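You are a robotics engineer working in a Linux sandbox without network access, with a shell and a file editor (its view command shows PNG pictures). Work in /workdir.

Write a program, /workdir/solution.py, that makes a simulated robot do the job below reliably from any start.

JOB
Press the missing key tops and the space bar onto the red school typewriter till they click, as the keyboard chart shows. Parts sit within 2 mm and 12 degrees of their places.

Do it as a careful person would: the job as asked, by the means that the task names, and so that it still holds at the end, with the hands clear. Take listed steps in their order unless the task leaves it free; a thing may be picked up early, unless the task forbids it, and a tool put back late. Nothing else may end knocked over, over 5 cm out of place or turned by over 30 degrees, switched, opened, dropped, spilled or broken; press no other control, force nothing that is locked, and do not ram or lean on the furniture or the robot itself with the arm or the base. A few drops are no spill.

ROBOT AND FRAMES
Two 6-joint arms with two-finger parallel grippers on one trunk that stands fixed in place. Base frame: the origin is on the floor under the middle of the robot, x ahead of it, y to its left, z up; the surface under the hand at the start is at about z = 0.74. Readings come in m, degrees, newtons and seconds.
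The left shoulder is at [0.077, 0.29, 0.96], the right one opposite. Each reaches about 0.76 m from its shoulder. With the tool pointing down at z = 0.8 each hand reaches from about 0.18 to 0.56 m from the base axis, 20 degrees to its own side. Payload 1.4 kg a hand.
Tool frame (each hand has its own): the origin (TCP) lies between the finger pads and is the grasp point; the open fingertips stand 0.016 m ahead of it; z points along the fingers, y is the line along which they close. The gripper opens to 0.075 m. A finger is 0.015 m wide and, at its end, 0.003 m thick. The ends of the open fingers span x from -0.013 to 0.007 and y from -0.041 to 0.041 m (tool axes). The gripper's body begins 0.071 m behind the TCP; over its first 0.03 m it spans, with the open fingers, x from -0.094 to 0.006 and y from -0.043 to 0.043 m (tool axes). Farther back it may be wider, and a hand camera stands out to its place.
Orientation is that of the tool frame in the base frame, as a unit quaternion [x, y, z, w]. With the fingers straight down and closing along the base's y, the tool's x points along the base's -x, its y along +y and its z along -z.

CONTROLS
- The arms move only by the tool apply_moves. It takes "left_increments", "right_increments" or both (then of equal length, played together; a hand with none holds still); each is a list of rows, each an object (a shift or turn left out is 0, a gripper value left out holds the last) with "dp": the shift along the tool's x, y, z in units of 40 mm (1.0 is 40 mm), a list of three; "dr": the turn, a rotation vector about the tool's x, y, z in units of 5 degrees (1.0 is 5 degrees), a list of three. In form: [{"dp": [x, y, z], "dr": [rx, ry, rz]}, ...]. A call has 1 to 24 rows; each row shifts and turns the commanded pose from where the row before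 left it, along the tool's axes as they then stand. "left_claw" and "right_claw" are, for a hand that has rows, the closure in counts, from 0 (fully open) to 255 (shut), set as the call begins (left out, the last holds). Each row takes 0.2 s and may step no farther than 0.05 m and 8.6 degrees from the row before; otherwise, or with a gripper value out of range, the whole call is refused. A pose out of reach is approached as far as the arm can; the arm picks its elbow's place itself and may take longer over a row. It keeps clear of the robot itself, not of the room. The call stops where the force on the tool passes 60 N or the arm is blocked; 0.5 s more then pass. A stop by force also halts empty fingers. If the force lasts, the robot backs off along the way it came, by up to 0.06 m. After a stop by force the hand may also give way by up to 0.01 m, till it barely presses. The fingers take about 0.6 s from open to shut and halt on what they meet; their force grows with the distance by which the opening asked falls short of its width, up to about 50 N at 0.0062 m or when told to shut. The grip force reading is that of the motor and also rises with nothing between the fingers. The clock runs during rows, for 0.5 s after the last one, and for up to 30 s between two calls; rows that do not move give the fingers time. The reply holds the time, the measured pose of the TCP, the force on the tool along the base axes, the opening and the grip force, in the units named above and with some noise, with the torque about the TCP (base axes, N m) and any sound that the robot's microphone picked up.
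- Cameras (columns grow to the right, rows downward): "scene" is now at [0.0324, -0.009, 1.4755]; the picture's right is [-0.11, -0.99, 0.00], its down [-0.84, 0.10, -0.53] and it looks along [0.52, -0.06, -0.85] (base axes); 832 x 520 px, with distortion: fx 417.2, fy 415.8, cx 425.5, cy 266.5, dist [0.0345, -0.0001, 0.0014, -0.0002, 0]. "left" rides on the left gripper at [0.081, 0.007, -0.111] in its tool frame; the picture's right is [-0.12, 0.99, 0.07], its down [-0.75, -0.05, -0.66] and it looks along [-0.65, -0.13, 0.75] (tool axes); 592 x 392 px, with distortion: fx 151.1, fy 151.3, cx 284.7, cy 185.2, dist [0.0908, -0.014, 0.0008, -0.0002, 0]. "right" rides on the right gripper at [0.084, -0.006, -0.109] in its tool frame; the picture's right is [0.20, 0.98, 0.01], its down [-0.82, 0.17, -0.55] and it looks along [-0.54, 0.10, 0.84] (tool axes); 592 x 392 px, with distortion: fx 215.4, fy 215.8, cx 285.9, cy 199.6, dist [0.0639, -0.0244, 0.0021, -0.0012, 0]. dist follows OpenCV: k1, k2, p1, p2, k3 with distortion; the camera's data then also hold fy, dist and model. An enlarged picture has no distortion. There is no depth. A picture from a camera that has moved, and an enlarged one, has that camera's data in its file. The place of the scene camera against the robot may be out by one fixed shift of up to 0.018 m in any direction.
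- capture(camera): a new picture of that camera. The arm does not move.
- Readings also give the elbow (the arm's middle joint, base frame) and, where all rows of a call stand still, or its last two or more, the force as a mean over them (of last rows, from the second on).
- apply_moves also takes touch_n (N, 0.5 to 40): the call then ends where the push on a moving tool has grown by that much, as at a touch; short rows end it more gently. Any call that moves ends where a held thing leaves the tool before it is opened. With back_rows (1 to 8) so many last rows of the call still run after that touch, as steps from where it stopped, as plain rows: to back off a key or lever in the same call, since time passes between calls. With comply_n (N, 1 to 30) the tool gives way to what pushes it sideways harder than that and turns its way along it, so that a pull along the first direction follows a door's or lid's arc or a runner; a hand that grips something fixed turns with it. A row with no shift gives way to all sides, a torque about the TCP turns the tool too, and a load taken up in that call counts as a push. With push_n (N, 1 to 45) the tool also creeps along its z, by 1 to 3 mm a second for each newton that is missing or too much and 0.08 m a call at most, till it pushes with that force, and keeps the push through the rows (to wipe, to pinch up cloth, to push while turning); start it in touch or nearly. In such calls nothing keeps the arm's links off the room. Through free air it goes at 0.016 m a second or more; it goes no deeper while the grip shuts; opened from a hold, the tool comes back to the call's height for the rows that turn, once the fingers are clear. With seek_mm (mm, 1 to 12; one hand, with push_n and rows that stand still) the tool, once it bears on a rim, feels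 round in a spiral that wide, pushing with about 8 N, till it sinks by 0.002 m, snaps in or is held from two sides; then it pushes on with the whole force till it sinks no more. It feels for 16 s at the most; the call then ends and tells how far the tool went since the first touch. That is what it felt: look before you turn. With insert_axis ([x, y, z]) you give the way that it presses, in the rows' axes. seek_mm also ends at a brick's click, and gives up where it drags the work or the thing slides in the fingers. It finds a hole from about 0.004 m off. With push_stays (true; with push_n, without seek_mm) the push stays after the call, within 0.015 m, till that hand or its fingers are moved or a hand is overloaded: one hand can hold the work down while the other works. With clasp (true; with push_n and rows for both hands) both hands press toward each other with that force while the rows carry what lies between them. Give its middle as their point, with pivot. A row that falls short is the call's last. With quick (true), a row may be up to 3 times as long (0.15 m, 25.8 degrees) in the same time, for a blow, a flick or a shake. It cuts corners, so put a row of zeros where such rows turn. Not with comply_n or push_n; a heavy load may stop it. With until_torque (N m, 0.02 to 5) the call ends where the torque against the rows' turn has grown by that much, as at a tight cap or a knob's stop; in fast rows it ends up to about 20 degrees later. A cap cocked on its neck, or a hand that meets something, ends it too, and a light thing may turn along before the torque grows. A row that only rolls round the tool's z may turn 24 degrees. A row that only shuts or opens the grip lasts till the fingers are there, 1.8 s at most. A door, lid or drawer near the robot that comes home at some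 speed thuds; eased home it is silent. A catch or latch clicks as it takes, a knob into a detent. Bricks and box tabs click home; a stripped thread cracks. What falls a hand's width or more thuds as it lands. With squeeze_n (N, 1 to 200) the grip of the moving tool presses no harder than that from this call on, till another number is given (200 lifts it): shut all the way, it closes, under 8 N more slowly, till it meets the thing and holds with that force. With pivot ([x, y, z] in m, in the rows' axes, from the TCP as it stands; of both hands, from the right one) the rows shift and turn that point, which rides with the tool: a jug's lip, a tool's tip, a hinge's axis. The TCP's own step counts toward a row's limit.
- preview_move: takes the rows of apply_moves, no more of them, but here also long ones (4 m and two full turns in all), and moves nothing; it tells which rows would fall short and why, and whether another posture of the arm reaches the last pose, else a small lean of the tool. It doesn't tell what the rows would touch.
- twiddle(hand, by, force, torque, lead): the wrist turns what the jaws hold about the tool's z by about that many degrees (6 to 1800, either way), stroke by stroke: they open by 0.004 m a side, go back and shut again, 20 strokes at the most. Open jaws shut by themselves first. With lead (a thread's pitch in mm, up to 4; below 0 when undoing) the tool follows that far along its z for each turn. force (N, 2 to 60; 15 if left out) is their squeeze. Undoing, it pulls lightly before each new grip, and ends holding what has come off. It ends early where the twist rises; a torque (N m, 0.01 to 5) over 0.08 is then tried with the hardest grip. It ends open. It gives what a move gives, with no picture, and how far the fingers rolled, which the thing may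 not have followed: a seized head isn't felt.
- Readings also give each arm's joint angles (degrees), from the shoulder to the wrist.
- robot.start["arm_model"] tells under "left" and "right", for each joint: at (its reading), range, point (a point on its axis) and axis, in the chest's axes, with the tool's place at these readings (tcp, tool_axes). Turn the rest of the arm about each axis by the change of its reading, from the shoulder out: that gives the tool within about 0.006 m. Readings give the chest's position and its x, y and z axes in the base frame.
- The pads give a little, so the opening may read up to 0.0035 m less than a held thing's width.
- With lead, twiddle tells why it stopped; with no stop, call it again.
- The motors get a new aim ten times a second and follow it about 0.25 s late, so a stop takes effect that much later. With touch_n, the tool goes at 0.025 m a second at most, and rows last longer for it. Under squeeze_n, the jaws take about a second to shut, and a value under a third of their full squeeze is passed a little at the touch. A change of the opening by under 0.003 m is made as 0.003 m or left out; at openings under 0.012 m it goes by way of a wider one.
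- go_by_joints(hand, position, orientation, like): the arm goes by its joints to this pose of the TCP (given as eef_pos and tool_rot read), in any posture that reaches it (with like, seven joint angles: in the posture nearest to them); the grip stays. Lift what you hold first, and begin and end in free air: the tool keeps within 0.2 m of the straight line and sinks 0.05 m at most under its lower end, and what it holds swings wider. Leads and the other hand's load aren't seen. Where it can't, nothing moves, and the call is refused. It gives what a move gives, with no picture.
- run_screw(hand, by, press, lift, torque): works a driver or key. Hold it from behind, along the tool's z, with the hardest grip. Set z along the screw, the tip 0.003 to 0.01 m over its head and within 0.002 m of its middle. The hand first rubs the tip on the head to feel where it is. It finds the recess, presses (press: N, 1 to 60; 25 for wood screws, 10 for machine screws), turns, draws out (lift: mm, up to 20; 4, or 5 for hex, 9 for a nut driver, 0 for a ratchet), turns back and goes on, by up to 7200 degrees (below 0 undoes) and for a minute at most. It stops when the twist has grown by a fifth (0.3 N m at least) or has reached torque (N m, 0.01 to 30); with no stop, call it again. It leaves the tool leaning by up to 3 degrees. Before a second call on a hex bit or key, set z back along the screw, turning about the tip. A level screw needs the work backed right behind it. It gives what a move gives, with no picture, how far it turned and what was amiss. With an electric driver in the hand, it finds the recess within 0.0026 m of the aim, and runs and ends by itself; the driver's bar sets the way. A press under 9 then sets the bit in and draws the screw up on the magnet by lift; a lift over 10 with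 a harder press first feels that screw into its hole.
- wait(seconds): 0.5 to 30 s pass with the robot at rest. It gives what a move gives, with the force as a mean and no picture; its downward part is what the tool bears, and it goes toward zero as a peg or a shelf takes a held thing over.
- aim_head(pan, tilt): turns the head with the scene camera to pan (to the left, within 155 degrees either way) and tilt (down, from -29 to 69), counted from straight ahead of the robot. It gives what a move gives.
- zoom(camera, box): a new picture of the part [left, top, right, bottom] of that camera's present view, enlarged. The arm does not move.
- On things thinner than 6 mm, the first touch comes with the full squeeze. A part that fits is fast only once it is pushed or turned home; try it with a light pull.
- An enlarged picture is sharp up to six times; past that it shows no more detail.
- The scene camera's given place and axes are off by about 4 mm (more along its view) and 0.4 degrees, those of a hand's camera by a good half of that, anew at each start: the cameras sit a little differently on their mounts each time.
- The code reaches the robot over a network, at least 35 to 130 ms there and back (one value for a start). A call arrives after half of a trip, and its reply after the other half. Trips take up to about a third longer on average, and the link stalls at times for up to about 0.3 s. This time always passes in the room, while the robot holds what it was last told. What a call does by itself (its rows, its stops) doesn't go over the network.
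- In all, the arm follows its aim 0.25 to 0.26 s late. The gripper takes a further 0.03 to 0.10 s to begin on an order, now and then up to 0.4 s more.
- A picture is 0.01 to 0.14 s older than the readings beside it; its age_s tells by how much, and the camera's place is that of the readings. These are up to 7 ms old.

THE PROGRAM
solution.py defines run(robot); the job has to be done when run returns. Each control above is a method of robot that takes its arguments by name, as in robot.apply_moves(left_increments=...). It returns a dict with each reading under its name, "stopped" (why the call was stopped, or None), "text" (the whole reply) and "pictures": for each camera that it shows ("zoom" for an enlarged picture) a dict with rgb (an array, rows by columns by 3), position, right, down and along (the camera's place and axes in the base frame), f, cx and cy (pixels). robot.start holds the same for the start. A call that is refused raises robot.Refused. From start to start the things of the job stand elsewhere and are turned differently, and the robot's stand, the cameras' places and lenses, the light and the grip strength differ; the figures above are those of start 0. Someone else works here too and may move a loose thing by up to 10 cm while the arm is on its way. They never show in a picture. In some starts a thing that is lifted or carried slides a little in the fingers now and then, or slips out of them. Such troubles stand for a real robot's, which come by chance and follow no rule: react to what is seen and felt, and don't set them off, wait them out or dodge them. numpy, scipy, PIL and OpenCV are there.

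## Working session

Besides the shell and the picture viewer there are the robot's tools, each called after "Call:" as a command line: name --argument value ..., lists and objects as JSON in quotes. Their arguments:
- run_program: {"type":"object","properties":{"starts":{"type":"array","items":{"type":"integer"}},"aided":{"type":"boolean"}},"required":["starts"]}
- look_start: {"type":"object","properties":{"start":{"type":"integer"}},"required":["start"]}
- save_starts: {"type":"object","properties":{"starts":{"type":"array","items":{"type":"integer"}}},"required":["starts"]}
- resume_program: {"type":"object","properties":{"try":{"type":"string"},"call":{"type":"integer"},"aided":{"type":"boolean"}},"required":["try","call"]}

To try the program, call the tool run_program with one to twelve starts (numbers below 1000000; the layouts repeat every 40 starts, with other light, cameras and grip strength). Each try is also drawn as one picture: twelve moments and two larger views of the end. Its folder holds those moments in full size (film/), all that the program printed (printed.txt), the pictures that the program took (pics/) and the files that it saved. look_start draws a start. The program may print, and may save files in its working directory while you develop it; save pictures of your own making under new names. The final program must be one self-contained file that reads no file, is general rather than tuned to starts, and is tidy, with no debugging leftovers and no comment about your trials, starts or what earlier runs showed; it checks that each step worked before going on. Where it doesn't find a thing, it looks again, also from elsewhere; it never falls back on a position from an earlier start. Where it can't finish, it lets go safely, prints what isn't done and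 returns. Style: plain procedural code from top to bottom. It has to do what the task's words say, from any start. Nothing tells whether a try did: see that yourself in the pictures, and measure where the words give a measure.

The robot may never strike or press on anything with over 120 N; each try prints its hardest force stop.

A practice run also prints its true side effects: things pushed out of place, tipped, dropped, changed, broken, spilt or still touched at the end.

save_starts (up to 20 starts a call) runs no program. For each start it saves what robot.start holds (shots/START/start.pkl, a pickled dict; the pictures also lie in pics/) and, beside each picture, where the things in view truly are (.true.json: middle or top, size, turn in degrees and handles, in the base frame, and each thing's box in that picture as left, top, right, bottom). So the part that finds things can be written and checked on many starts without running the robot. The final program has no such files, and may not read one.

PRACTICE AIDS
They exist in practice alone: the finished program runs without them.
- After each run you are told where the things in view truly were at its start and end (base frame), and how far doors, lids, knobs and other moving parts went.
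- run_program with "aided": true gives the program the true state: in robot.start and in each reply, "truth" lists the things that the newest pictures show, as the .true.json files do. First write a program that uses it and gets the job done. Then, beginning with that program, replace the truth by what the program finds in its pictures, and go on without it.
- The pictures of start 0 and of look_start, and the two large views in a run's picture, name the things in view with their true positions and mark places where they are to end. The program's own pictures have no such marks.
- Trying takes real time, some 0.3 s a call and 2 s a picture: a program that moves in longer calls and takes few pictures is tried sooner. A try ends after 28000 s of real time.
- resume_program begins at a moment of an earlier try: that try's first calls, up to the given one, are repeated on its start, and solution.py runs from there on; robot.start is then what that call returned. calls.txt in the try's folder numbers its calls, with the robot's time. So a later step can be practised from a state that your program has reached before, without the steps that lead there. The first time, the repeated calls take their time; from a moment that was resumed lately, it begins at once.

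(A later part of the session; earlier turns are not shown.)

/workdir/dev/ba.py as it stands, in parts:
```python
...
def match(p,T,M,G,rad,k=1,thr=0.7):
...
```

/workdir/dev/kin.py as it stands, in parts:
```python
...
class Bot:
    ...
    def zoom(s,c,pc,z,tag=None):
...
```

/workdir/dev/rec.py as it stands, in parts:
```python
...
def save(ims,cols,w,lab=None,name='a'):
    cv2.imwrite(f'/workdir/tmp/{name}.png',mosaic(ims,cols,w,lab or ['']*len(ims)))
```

View /workdir/tmp/a.png

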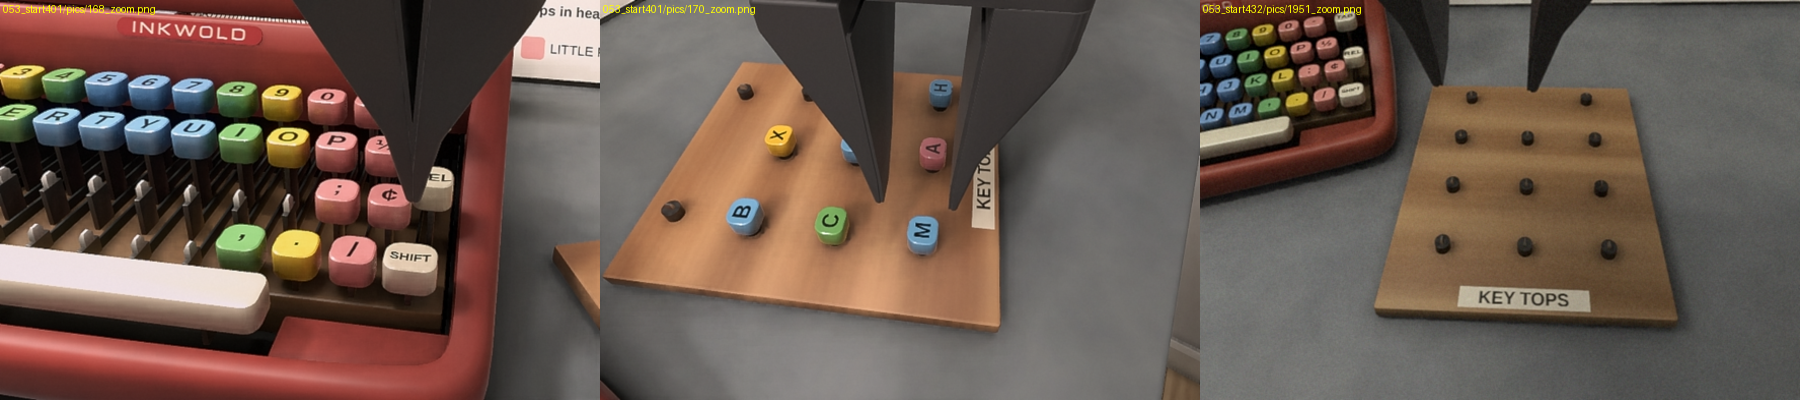

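```bash
cd /workdir && grep -n "seek(job\|zoom=\|snap(job" solution.py | cut -c1-170; grep -n "def snap" -A22 solution.py; python3 - <<'EOF'
import glob, json, re, os, collections
for r in sorted(glob.glob('runs/053_*')):
    c = collections.defaultdict(list)
    for p in glob.glob(r + '/pics/*zoom.json'):
        c[round(json.load(open(p))['f'], -1)].append(int(re.match(r'\d+', os.path.basename(p)).group()))
    print(r[5:], {int(k): (len(v) if len(v) > 9 else sorted(v)) for k, v in sorted(c.items())})
EOF
```

```text
612:def snap(job, hand, point, sharpness):
655:def look(job, hand, thing, centre=None, radii=FAR, zoom=1.0):
659:    view = snap(job, hand, apply(pose, 0.6 * centre + 0.4 * thing.middle), zoom * thing.sharpness)
685:        view = snap(job, hand, apply(pose, thing.middle), 0.75 * thing.sharpness)
712:        views = (look(job, hand, thing, thing.middle + (aside, 0, 0), zoom=0.75) for aside in (0, 70, -70))
714:        if view is None and recognise(job, hand, snap(job, hand, middle, 1.2), middle, thing):
715:            view = look(job, hand, thing, zoom=0.75)
769:            view = snap(job, hand, aim, 1.7)
795:        matches.append(match_glyph(snap(job, hand, pose[:3, 3], 8), pose, "fingertips", 12))
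977:        look(job, hand, thing, zoom=0.75)
1025:            view = look(job, hand, part.on, part.place[:3, 3], NEAR, zoom=0.75)
1027:        view = view or snap(job, hand, pose[:3, 3], 3)
1070:    view = snap(job, hand, pose[:3, 3], 8)
1274:        view = snap(job, hand, apply(face, screw), 2.5)
1487:def seek(job, hand, part, aim, distance, extent):
1496:            look(job, hand, other, zoom=0.75)
1498:        view = snap(job, hand, apply(pose, aim), 190 / (extent + 30))
1607:        sights.append((snap(job, hand, apply(frame_of(job, rack, hand), middle), 6), frame_of(job, rack, hand)))
1642:        thing, middle = seek(job, hand, part, np.append(part.place[:2, 3], 760) + astray, 170, 130)
1643:        thing, middle = seek(job, hand, part, apply(frame_of(job, thing, hand), middle), 75, 24)
612:def snap(job, hand, point, sharpness):
613-    """An enlarged picture of a point, with so many pixels to the millimetre there."""
614-    lens = job.robot.start["pictures"][hand]
615-    eye = tool_pose(job, hand) @ job.mounts[hand]
616-    x, y, depth = apply(inv(eye), point)
617-    depth = max(depth, 40)
618-    whole = np.array(lens["rgb"].shape[1::-1])
619-    half = whole / 2 / np.clip(sharpness * depth / lens["f"], 1.1, 6)
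620-    middle = np.clip(np.array([x, y]) / depth * lens["f"] + [lens["cx"], lens["cy"]], half, whole - half)
621-    box = np.round([*(middle - half), *(middle + half)]).astype(int).tolist()
622-    reply = job.robot.zoom(camera=hand, box=box)
623-    job.sounds.append(str(reply.get("heard") or ""))
624-    return make_view(reply["pictures"]["zoom"], eye)
625-
626-
627-def frame_of(job, thing, hand):
628-    """The pose of a thing, scaled to its size. Each arm reads its own pose a little off, so each has its own."""
629-    return thing.seen.get(hand, thing.level) @ scaled(job.size)
630-
631-
632-def remember(thing, hand, pose):
633-    pose = rigid(pose)
634-    if hand in thing.seen and norm(pose[:3, 3] - thing.seen[hand][:3, 3]) > 25:
053_start400 {260: [797, 799, 801, 803, 805], 270: 19, 280: [27, 29, 46, 49, 243, 370, 676, 682], 290: [23, 108, 110, 672, 674, 678, 680, 794], 300: 21, 310: 18, 320: [57, 59, 418, 718, 838, 840], 330: 14, 340: 17, 350: [103, 284, 633, 836, 859], 360: [55, 123, 141, 408, 755, 854], 370: [119, 281, 631, 856], 380: [852], 390: [17, 36, 117], 410: [83], 430: [81, 849], 450: [76, 79, 748, 870], 460: 31, 470: 34, 480: 32, 490: 35, 500: 15, 510: 10, 520: 14, 530: [3, 10, 205, 209, 255, 295, 342, 379], 540: [158, 423, 468], 550: [4], 570: [11], 690: [207], 700: [52, 227], 730: [5], 910: [6], 1130: [261], 1140: [115, 120, 343, 348, 730], 1150: 19, 1160: 16, 1170: [528]}
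053_start401 {280: 13, 290: 14, 300: [53, 55, 72, 75, 126, 128, 566, 820, 822], 310: 18, 320: 16, 330: [83, 85, 687], 340: 16, 350: 18, 360: 10, 370: [81, 863], 380: 11, 390: [62, 530, 538, 540, 542], 400: [170, 528], 410: [193], 420: [13, 525, 535], 430: [104, 139, 188, 190], 440: [17], 450: [27, 102, 186], 460: [97, 99, 708, 718, 755, 889, 891, 902], 470: 30, 480: 39, 490: 37, 500: 28, 510: 25, 520: 10, 530: 13, 540: [313, 315], 550: [38, 449, 480], 580: [4], 690: [25, 78, 342], 700: [12, 31], 730: [5], 900: [21], 910: [32], 990: [6], 1080: [450, 782], 1090: [316, 321, 457, 526, 536, 543, 796, 833, 844], 1100: [44, 47, 50, 481, 490], 1160: 16, 1180: [237, 243, 363, 368, 586, 744, 752, 876, 887], 1190: [63, 67, 70]}
053_start403 {250: [784, 786, 788, 790, 793], 260: [437, 439, 441, 443, 445, 447, 782, 1041, 1043], 270: [780, 1035, 1037, 1039], 280: [347, 488, 492, 620, 622, 624, 626, 908, 910], 290: 16, 300: 14, 310: 15, 320: 22, 330: 10, 340: 16, 350: 11, 360: [66, 255, 995, 1106], 370: [18, 225, 1101, 1103], 380: [368, 862, 1095, 1097, 1099], 390: [38, 63, 223], 420: [1092], 430: [61, 763, 774, 817], 440: 21, 450: 24, 460: 30, 470: 34, 480: 31, 490: 39, 500: 23, 510: [266, 353, 355, 451, 509, 724, 899], 520: [12, 366, 420, 430, 523, 538, 670, 709], 530: [11, 324, 629, 835, 873, 958], 540: [396, 582], 550: [350, 496], 660: [59, 98, 433], 670: [56], 680: [128, 163], 690: [159, 161, 197], 700: [124, 126, 193, 195], 710: [136, 138, 157, 170, 173, 219, 252], 720: [102, 122, 191, 217], 730: [119, 155], 740: [5, 189], 760: [117, 153, 187], 800: [185], 810: [115, 150], 900: [8], 1020: [6], 1100: [671, 797, 926, 1016], 1110: 14, 1140: [19, 23, 26], 1150: [39, 42, 46], 1160: [351, 874], 1170: [836], 1180: 13, 1190: [583, 630]}
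053_start408 {170: [1406], 180: [1402, 1404], 190: [1400], 210: [1089, 1091, 1093, 1131, 1133, 1398], 220: [1087, 1121, 1123, 1129], 230: [1103, 1117, 1119, 1396], 240: [423, 487, 1101], 250: [443, 445, 455, 476], 260: 16, 270: 22, 280: 19, 290: 25, 300: 23, 310: 17, 320: 29, 330: 25, 340: 21, 350: 22, 360: 13, 370: [117, 192, 239, 432, 464, 481, 495, 1108], 380: [32, 429, 450, 781, 1249], 390: [460, 492, 648, 1114, 1145, 1355], 400: [52], 410: [73, 297, 1062], 420: [294, 1066], 430: [115, 236, 1195], 440: 22, 450: 30, 460: 31, 470: 29, 480: 32, 490: 30, 500: 30, 510: 16, 520: [513, 681, 812, 933, 1329, 1388], 530: 12, 540: [3, 16, 573, 668, 793, 1310], 550: [1271], 560: [832], 570: [26], 580: [20], 590: [10], 610: [17], 660: [404], 680: [387, 397, 401], 690: [4, 405, 1075, 1076], 700: [71, 1067, 1183], 710: [18, 68, 108, 112, 148, 1080], 720: [144, 547, 1084], 730: [5], 860: [19, 391], 870: 10, 880: 21, 890: [430, 436, 461, 465, 493, 496, 527], 900: [1063], 1060: [1109], 1080: [1143], 1090: [1112], 1100: 20, 1110: [33, 37, 40], 1120: [6, 1115], 1130: [9]}
053_start411 {240: [140, 143, 145, 729, 846, 871, 873, 902, 904], 250: 28, 260: [310, 312, 732, 744], 270: 20, 280: 10, 290: 26, 300: 21, 310: [27, 29, 60, 64, 69, 652, 930, 984, 1201], 320: 23, 330: 16, 340: [151, 717, 941, 975, 1199, 1224, 1226], 350: 37, 360: 10, 370: 11, 380: [708, 733, 813, 853, 963, 1095], 390: [351, 474], 410: [82, 1208], 420: [17], 430: [77, 79], 440: [716, 832, 1078], 450: 10, 460: 23, 470: 32, 480: 38, 490: 39, 500: 23, 510: 19, 520: 11, 530: [10, 223, 302, 389, 499, 510, 552, 561], 540: [118, 180, 574, 615, 1029, 1116, 1165], 560: [3, 274, 364, 483, 532], 590: [4], 670: [721, 734, 737, 847, 851], 680: [837], 690: [53, 730, 738], 700: [855], 710: [5], 750: [854], 890: [6], 930: [725, 841], 1000: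 [533, 1030], 1010: 19, 1020: [879, 885], 1030: 16, 1040: [155, 766, 793, 882, 910, 979], 1110: [136, 237, 321, 451, 1222], 1120: [326, 690, 1068, 1076], 1130: 11, 1140: [38, 41, 44, 181, 193]}
053_start414 {260: [239], 270: [237, 693, 699], 280: 11, 290: 14, 300: [48, 50, 207, 233, 300, 416, 418, 801], 310: 10, 320: 21, 330: [268, 270, 298, 414, 728, 835, 945, 947, 951], 340: 17, 350: 15, 360: [21, 41, 200, 334, 726, 760, 966], 370: [263, 577, 870, 963, 968], 380: [332, 456, 758, 961], 390: [198], 410: [18, 38, 227], 420: [958], 440: [196, 281], 450: [279, 684, 710], 460: 14, 470: 26, 480: 25, 490: 23, 500: 35, 510: 25, 520: 11, 530: [323, 330, 547, 771, 806, 847, 881, 919], 540: [287, 390, 469, 508, 588, 735], 550: [3, 11, 350, 427, 622], 560: [307], 590: [4], 600: [12], 700: [169], 710: [85, 167, 222, 258], 720: 10, 730: [59, 81, 83, 107, 131, 190, 261], 740: [79, 129, 163], 760: [76, 126, 161], 790: [74, 124, 159], 830: [72, 157], 840: [122], 870: [7], 880: [6], 1040: [39, 42, 45, 308, 315, 509, 736, 741, 959], 1050: 11, 1060: [964], 1140: [396, 589, 594, 672, 703, 814, 882, 890, 920], 1150: [391, 470, 477, 623, 634, 665, 708, 807, 925], 1170: [19, 22, 26]}
053_start417 {220: [200, 202, 204, 206, 208, 211], 230: [1110], 240: [1108], 250: [1104, 1106], 260: [198], 270: [140, 142, 1102], 280: [171, 413, 415, 454, 578, 580, 768, 770, 772], 290: 17, 300: 13, 310: 24, 320: 21, 330: [446, 860, 1057], 340: 21, 350: 17, 360: [54, 339, 364, 532, 614], 370: [88, 856, 982, 1055], 380: [335, 337, 360, 492], 390: [38, 74, 80, 269], 400: [40], 410: [129, 693, 695], 420: [23, 297], 430: [25, 62, 85, 293], 440: [39, 295], 450: [11, 53, 289, 291, 332, 689, 691], 460: 17, 470: 36, 480: 30, 490: 37, 500: 33, 510: 26, 520: 17, 530: 10, 540: [4, 50, 376, 419, 543, 630, 1027, 1042, 1053],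 550: 10, 560: [37, 1094], 580: [22], 600: [9, 698, 1067], 620: [41], 690: [10, 14, 46], 700: [5, 19, 32, 60, 645], 710: [33, 124, 127, 164], 720: [7], 730: [48], 740: [20, 34], 750: [6], 820: [59], 890: [8], 900: [21, 61], 910: [35], 920: [49], 960: [51], 990: [36], 1090: [47], 1160: 13, 1170: 14, 1180: 18, 1190: [86, 89, 92]}
053_start419 {180: [94, 96], 190: [93], 220: [115], 240: [112], 270: [748, 750, 752, 1040, 1042, 1044, 1046, 1048, 1050], 280: [746, 1278, 1280, 1282], 290: [132, 135, 890, 1037], 300: 13, 310: 25, 320: 13, 330: 28, 340: 14, 350: [399, 443, 529, 560, 590, 711, 815, 1118, 1120], 360: 11, 370: 11, 380: [114, 122, 439, 525, 588, 649, 690, 1322], 390: [101, 102, 1345], 400: [67, 556, 647, 1342], 410: [56, 58, 69, 437, 523, 1114, 1340], 420: [110, 142, 704, 1338], 430: [10, 724], 440: [394, 721], 450: [78, 80, 554, 608], 460: 20, 470: 23, 480: 34, 490: 47, 500: 19, 510: 19, 520: 23, 530: 10, 540: [53, 664, 716, 729, 771, 913, 973], 550: [66, 71, 77, 79, 602, 613, 893, 1091, 1208], 560: [9, 15, 790, 859], 570: [76, 678, 684, 1123], 580: [21], 600: [85, 86, 87, 92], 610: [4, 97], 630: [88, 373], 640: [329, 331, 369, 371], 650: [103, 282, 327], 660: [105, 238, 324, 367, 494], 670: [186, 236, 280, 492], 680: 11, 690: 13, 700: [34, 180, 213, 229, 274, 486], 710: [47, 178, 227, 320], 720: 12, 730: [209, 433, 467, 519, 552], 740: [175, 361], 750: [31, 39, 42, 158, 161, 318], 760: [225, 269], 770: [33, 482], 790: [104], 800: [26, 173], 830: [48], 850: [89], 860: [116], 870: [19], 880: [7, 74, 108], 890: [35, 65], 900: [51], 930: [90], 940: [37], 950: [940, 981, 1012, 1019, 1249, 1256, 1286, 1295], 970: 15, 980: [8], 1030: [20, 645, 650, 860, 899, 1124, 1336, 1343], 1040: 20, 1050: [50, 109], 1060: [18, 111]}
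053_start422 {270: [378, 380], 280: 13, 290: 17, 300: [29, 198, 374, 585, 589, 704, 774], 310: 18, 320: 23, 330: 12, 340: [151, 157, 336, 815, 843, 845], 350: 24, 360: 10, 370: [149, 615], 380: [414, 728], 390: [296], 400: [18, 826], 410: [38], 430: [85], 440: [80, 83], 450: [78, 610, 637], 460: 12, 470: 11, 480: 29, 490: 35, 500: 26, 510: 27, 520: 11, 530: 15, 540: [4, 119, 262, 402], 550: [11, 214, 307, 430], 560: [474], 580: [12], 700: [56], 710: [5], 720: [60], 880: [8], 900: [6], 1110: [166, 263, 394], 1120: 14, 1130: [349, 354, 388, 710, 715], 1190: [19, 23, 26], 1200: 18}
053_start428 {280: [154, 261, 384, 386, 388, 390, 526, 528], 290: 16, 300: [49, 51, 147, 348, 692, 952], 310: 18, 320: 36, 330: [72, 74, 143, 204, 606, 991], 340: 26, 350: 22, 360: [23, 67, 190, 427, 558, 604, 1010], 370: [141, 201, 298, 1003, 1005, 1007], 380: [65, 98, 187, 423, 556, 777, 910], 390: [39, 1001], 410: [19, 63, 711], 420: [706, 708], 430: [234, 704, 998], 450: [232], 460: [60, 175, 228, 230, 701, 903, 1021], 470: 26, 480: 37, 490: 40, 500: 35, 510: 18, 520: 14, 530: 15, 540: [394, 531, 923], 550: [268, 314, 355, 441, 570], 560: [3, 619], 650: [13], 680: [4], 700: [55, 58, 95], 710: [6], 720: [344], 860: [8], 980: [20, 24, 27, 362, 571, 702, 924], 1000: 14, 1010: [7, 9], 1080: [123, 130, 188, 193, 269, 999, 1008], 1090: 18, 1100: [279]}
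053_start432 {200: 15, 210: 10, 220: 12, 230: 13, 240: 13, 250: [710, 1098, 1132, 1151, 1240, 1246, 1467], 260: 15, 270: 23, 280: 47, 290: 39, 300: 44, 310: 22, 320: 30, 330: 19, 340: 35, 350: 24, 360: 38, 370: 14, 380: 24, 390: 19, 400: [324, 356, 388, 420, 601, 639, 671, 727, 762], 420: [489, 1062], 430: 12, 440: [199, 202, 234, 479, 689, 1443], 450: [593], 460: 31, 470: 38, 480: 49, 490: 28, 500: 42, 510: 15, 520: 14, 530: [3, 12, 71, 210, 961, 1030, 1667, 1785, 1901], 540: [443, 516, 699, 790, 825, 862], 550: [898], 560: [277], 570: [294], 650: [4, 614], 660: [1083, 1464], 670: [1231], 680: [1215, 1448], 690: 14, 700: [55, 291, 299, 607, 696, 1228, 1408, 1457], 710: [5, 1075, 1224], 720: [686, 703], 740: [282, 298], 830: [602], 860: [1070], 870: [286, 690], 880: [8, 1219], 910: [1452], 990: 12, 1000: 43, 1010: 36, 1030: [6], 1120: [20, 24, 27, 477, 486, 868, 1001, 1006], 1130: [556, 568, 863, 899, 906, 1707, 1714, 1861, 1868], 1140: [937, 942, 1820, 1827], 1150: [9]}
053_start437 {260: [522, 892, 894, 896], 270: 22, 280: 10, 290: [381, 518, 565, 709, 886], 300: 21, 310: 22, 320: 10, 330: 24, 340: 15, 350: [36, 50, 405, 1210, 1215], 360: [133, 135, 373, 615, 765, 1103, 1206], 370: [168, 472, 973, 1208], 380: [86, 105], 390: [62, 66], 400: [74, 76, 131, 1203], 410: [21, 371], 420: [11, 166], 430: [422, 424], 440: [868, 880, 909, 920, 1038, 1049, 1056, 1169], 450: 31, 460: 33, 470: 42, 480: 60, 490: 26, 500: 11, 510: 13, 520: [22, 430, 576, 671, 776, 816, 945], 530: [61, 455, 486], 550: [10, 20, 73], 570: [16], 620: [4], 650: [81], 660: [126], 670: [161, 164, 195, 317, 368, 399], 680: 12, 690: [58, 199, 229, 254, 292, 324, 348], 700: [5, 45, 59, 70, 219, 222, 252, 312, 346], 710: [17, 71, 250, 283, 285], 720: [65, 217, 281, 310, 344], 730: [57, 63, 342], 740: [215, 247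, 279, 308], 750: [29], 760: [245, 339], 770: [213, 277], 790: [33, 306], 800: [275, 337], 810: [243], 820: [211], 860: [27], 870: [7, 32, 60], 880: [18, 47], 890: [72], 960: [35], 980: [46], 1020: [6, 9], 1090: 11, 1100: [44, 87, 90, 93, 817, 824, 857, 1027, 1036], 1110: [1119, 1126], 1120: [672, 679], 1130: [106, 110, 113, 498, 1078, 1085, 1204, 1211], 1140: [456, 461, 487, 577, 594, 727, 985, 994], 1150: [734, 745, 946, 953], 1160: [31]}
```

```bash
cd /workdir && cat > dev/ep.py <<'EOF'
import glob, re, os, sys
import numpy as np
from PIL import Image, ImageDraw
num = lambda p: int(re.match(r'\d+', os.path.basename(p)).group())
rows = []
for a in sys.argv[1:]:
    r, lo, hi = a.split(':')
    ps = sorted([p for p in glob.glob('runs/%s/pics/*.png' % r) if int(lo) <= num(p) <= int(hi)], key=num)
    rows.append([ps[int(i)] for i in np.linspace(0, len(ps) - 1, 7)])
out = Image.new('RGB', (280 * 7, 186 * len(rows)))
for j, row in enumerate(rows):
    for k, p in enumerate(row):
        im = Image.open(p).convert('RGB').rotate(180).resize((280, 186))
        ImageDraw.Draw(im).text((3, 3), p[14:17] + ' %d' % num(p), fill=(255, 255, 0)); out.paste(im, (280 * k, 186 * j))
out.save('tmp/a.png')
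EOF
python3 dev/ep.py 053_start408:365:410 053_start408:410:500 053_start408:1045:1090 053_start408:1090:1150 053_start411:690:740 053_start411:820:900 053_start432:1050:1110 053_start432:1195:1250 053_start432:1425:1480
```

```text
(no output)
```

View /workdir/tmp/a.png

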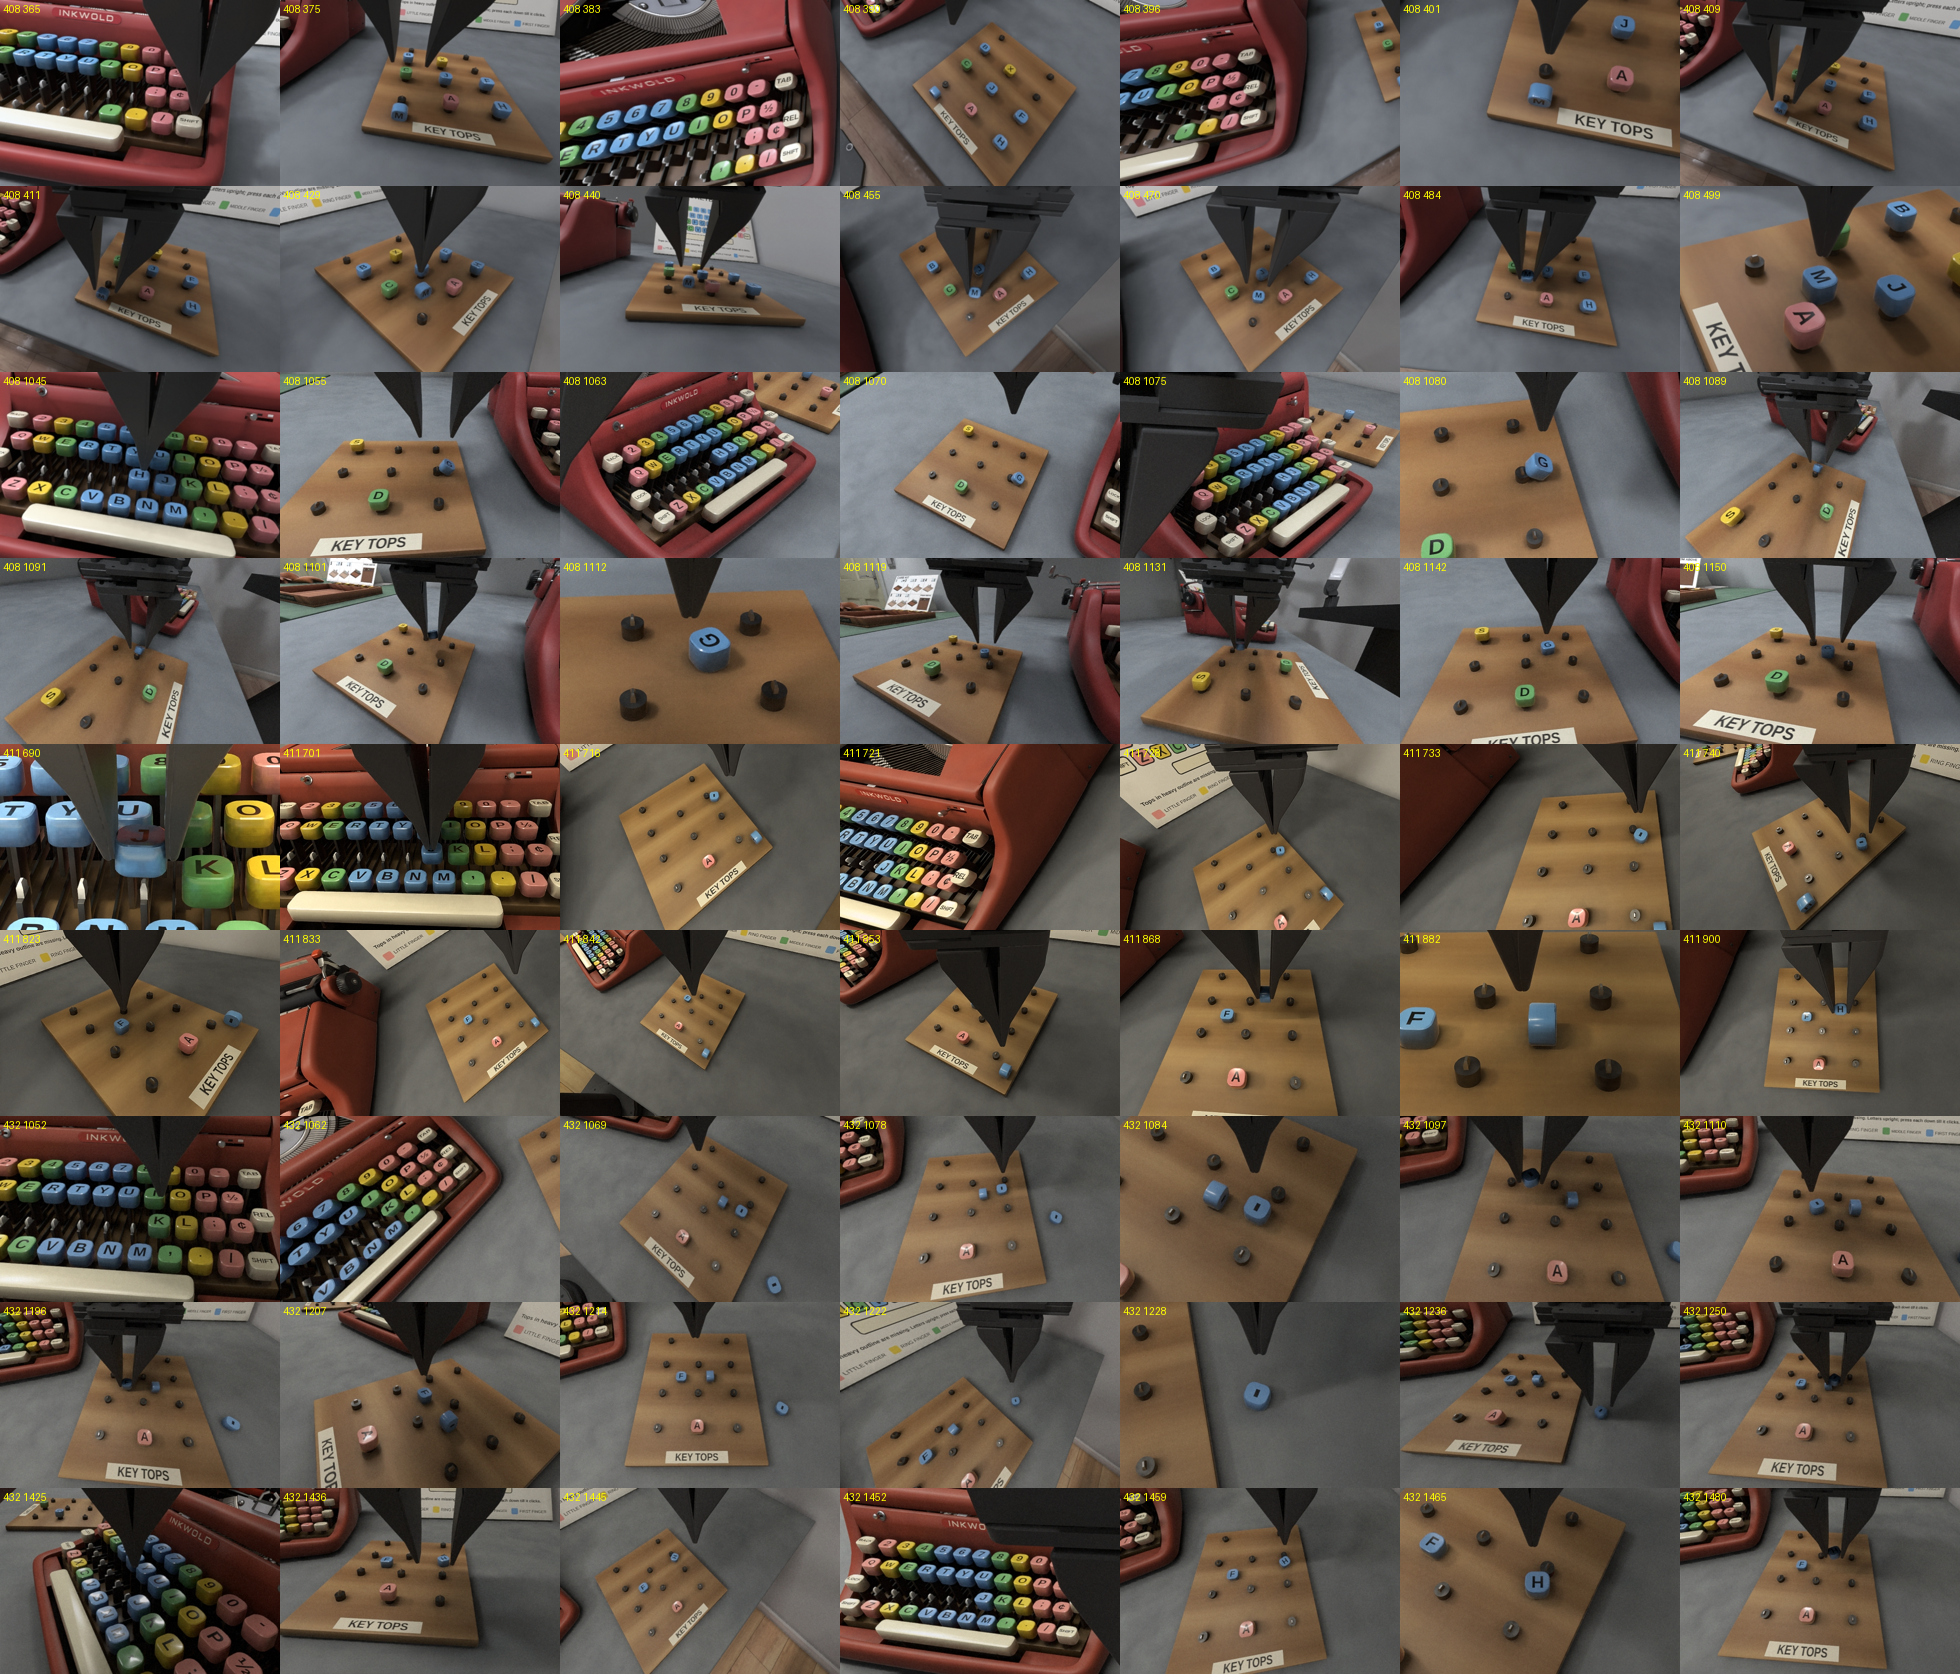

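```bash
cd /workdir && cat > dev/racks.py <<'EOF'
import glob, re, os, sys, json
import numpy as np, cv2
from PIL import Image, ImageDraw
num = lambda p: int(re.match(r'\d+', os.path.basename(p)).group())
tiles = []
for a in sys.argv[1:]:
    r, lo, hi, side = a.split(':')
    ps = sorted([p for p in glob.glob('runs/%s/pics/*zoom.png' % r) if int(lo) <= num(p) <= int(hi)], key=num)
    on = []
    for p in ps:
        j = json.load(open(p[:-3] + 'json'))
        P, d = np.array(j['position']), np.array(j['along'])
        q = P + d * (0.765 - P[2]) / min(d[2], -0.1)
        on.append(q[1] > 0.13 if side == 'l' else q[1] < -0.22)
    visits, cur = [], []
    for p, o in zip(ps + [None], on + [False]):
        if o: cur.append(p)
        elif cur: visits.append(cur); cur = []
    row = []
    for v in visits:
        v = [p for p in v if json.load(open(p[:-3] + 'json'))['f'] < 800]
        if len(v) > 2: row += [v[0], v[-2], v[-1]]
    tiles.append(row[-7:])
out = Image.new('RGB', (280 * 7, 186 * len(tiles)))
for j, row in enumerate(tiles):
    for k, p in enumerate(row):
        im = Image.open(p).convert('RGB').rotate(180).resize((280, 186))
        ImageDraw.Draw(im).text((3, 3), p[14:17] + ' %d' % num(p), fill=(255, 255, 0)); out.paste(im, (280 * k, 186 * j))
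out.save('tmp/a.png')
EOF
python3 dev/racks.py 053_start408:150:370:r 053_start408:700:1050:l 053_start411:300:700:r 053_start432:500:1055:r
```

```text
(no output)
```

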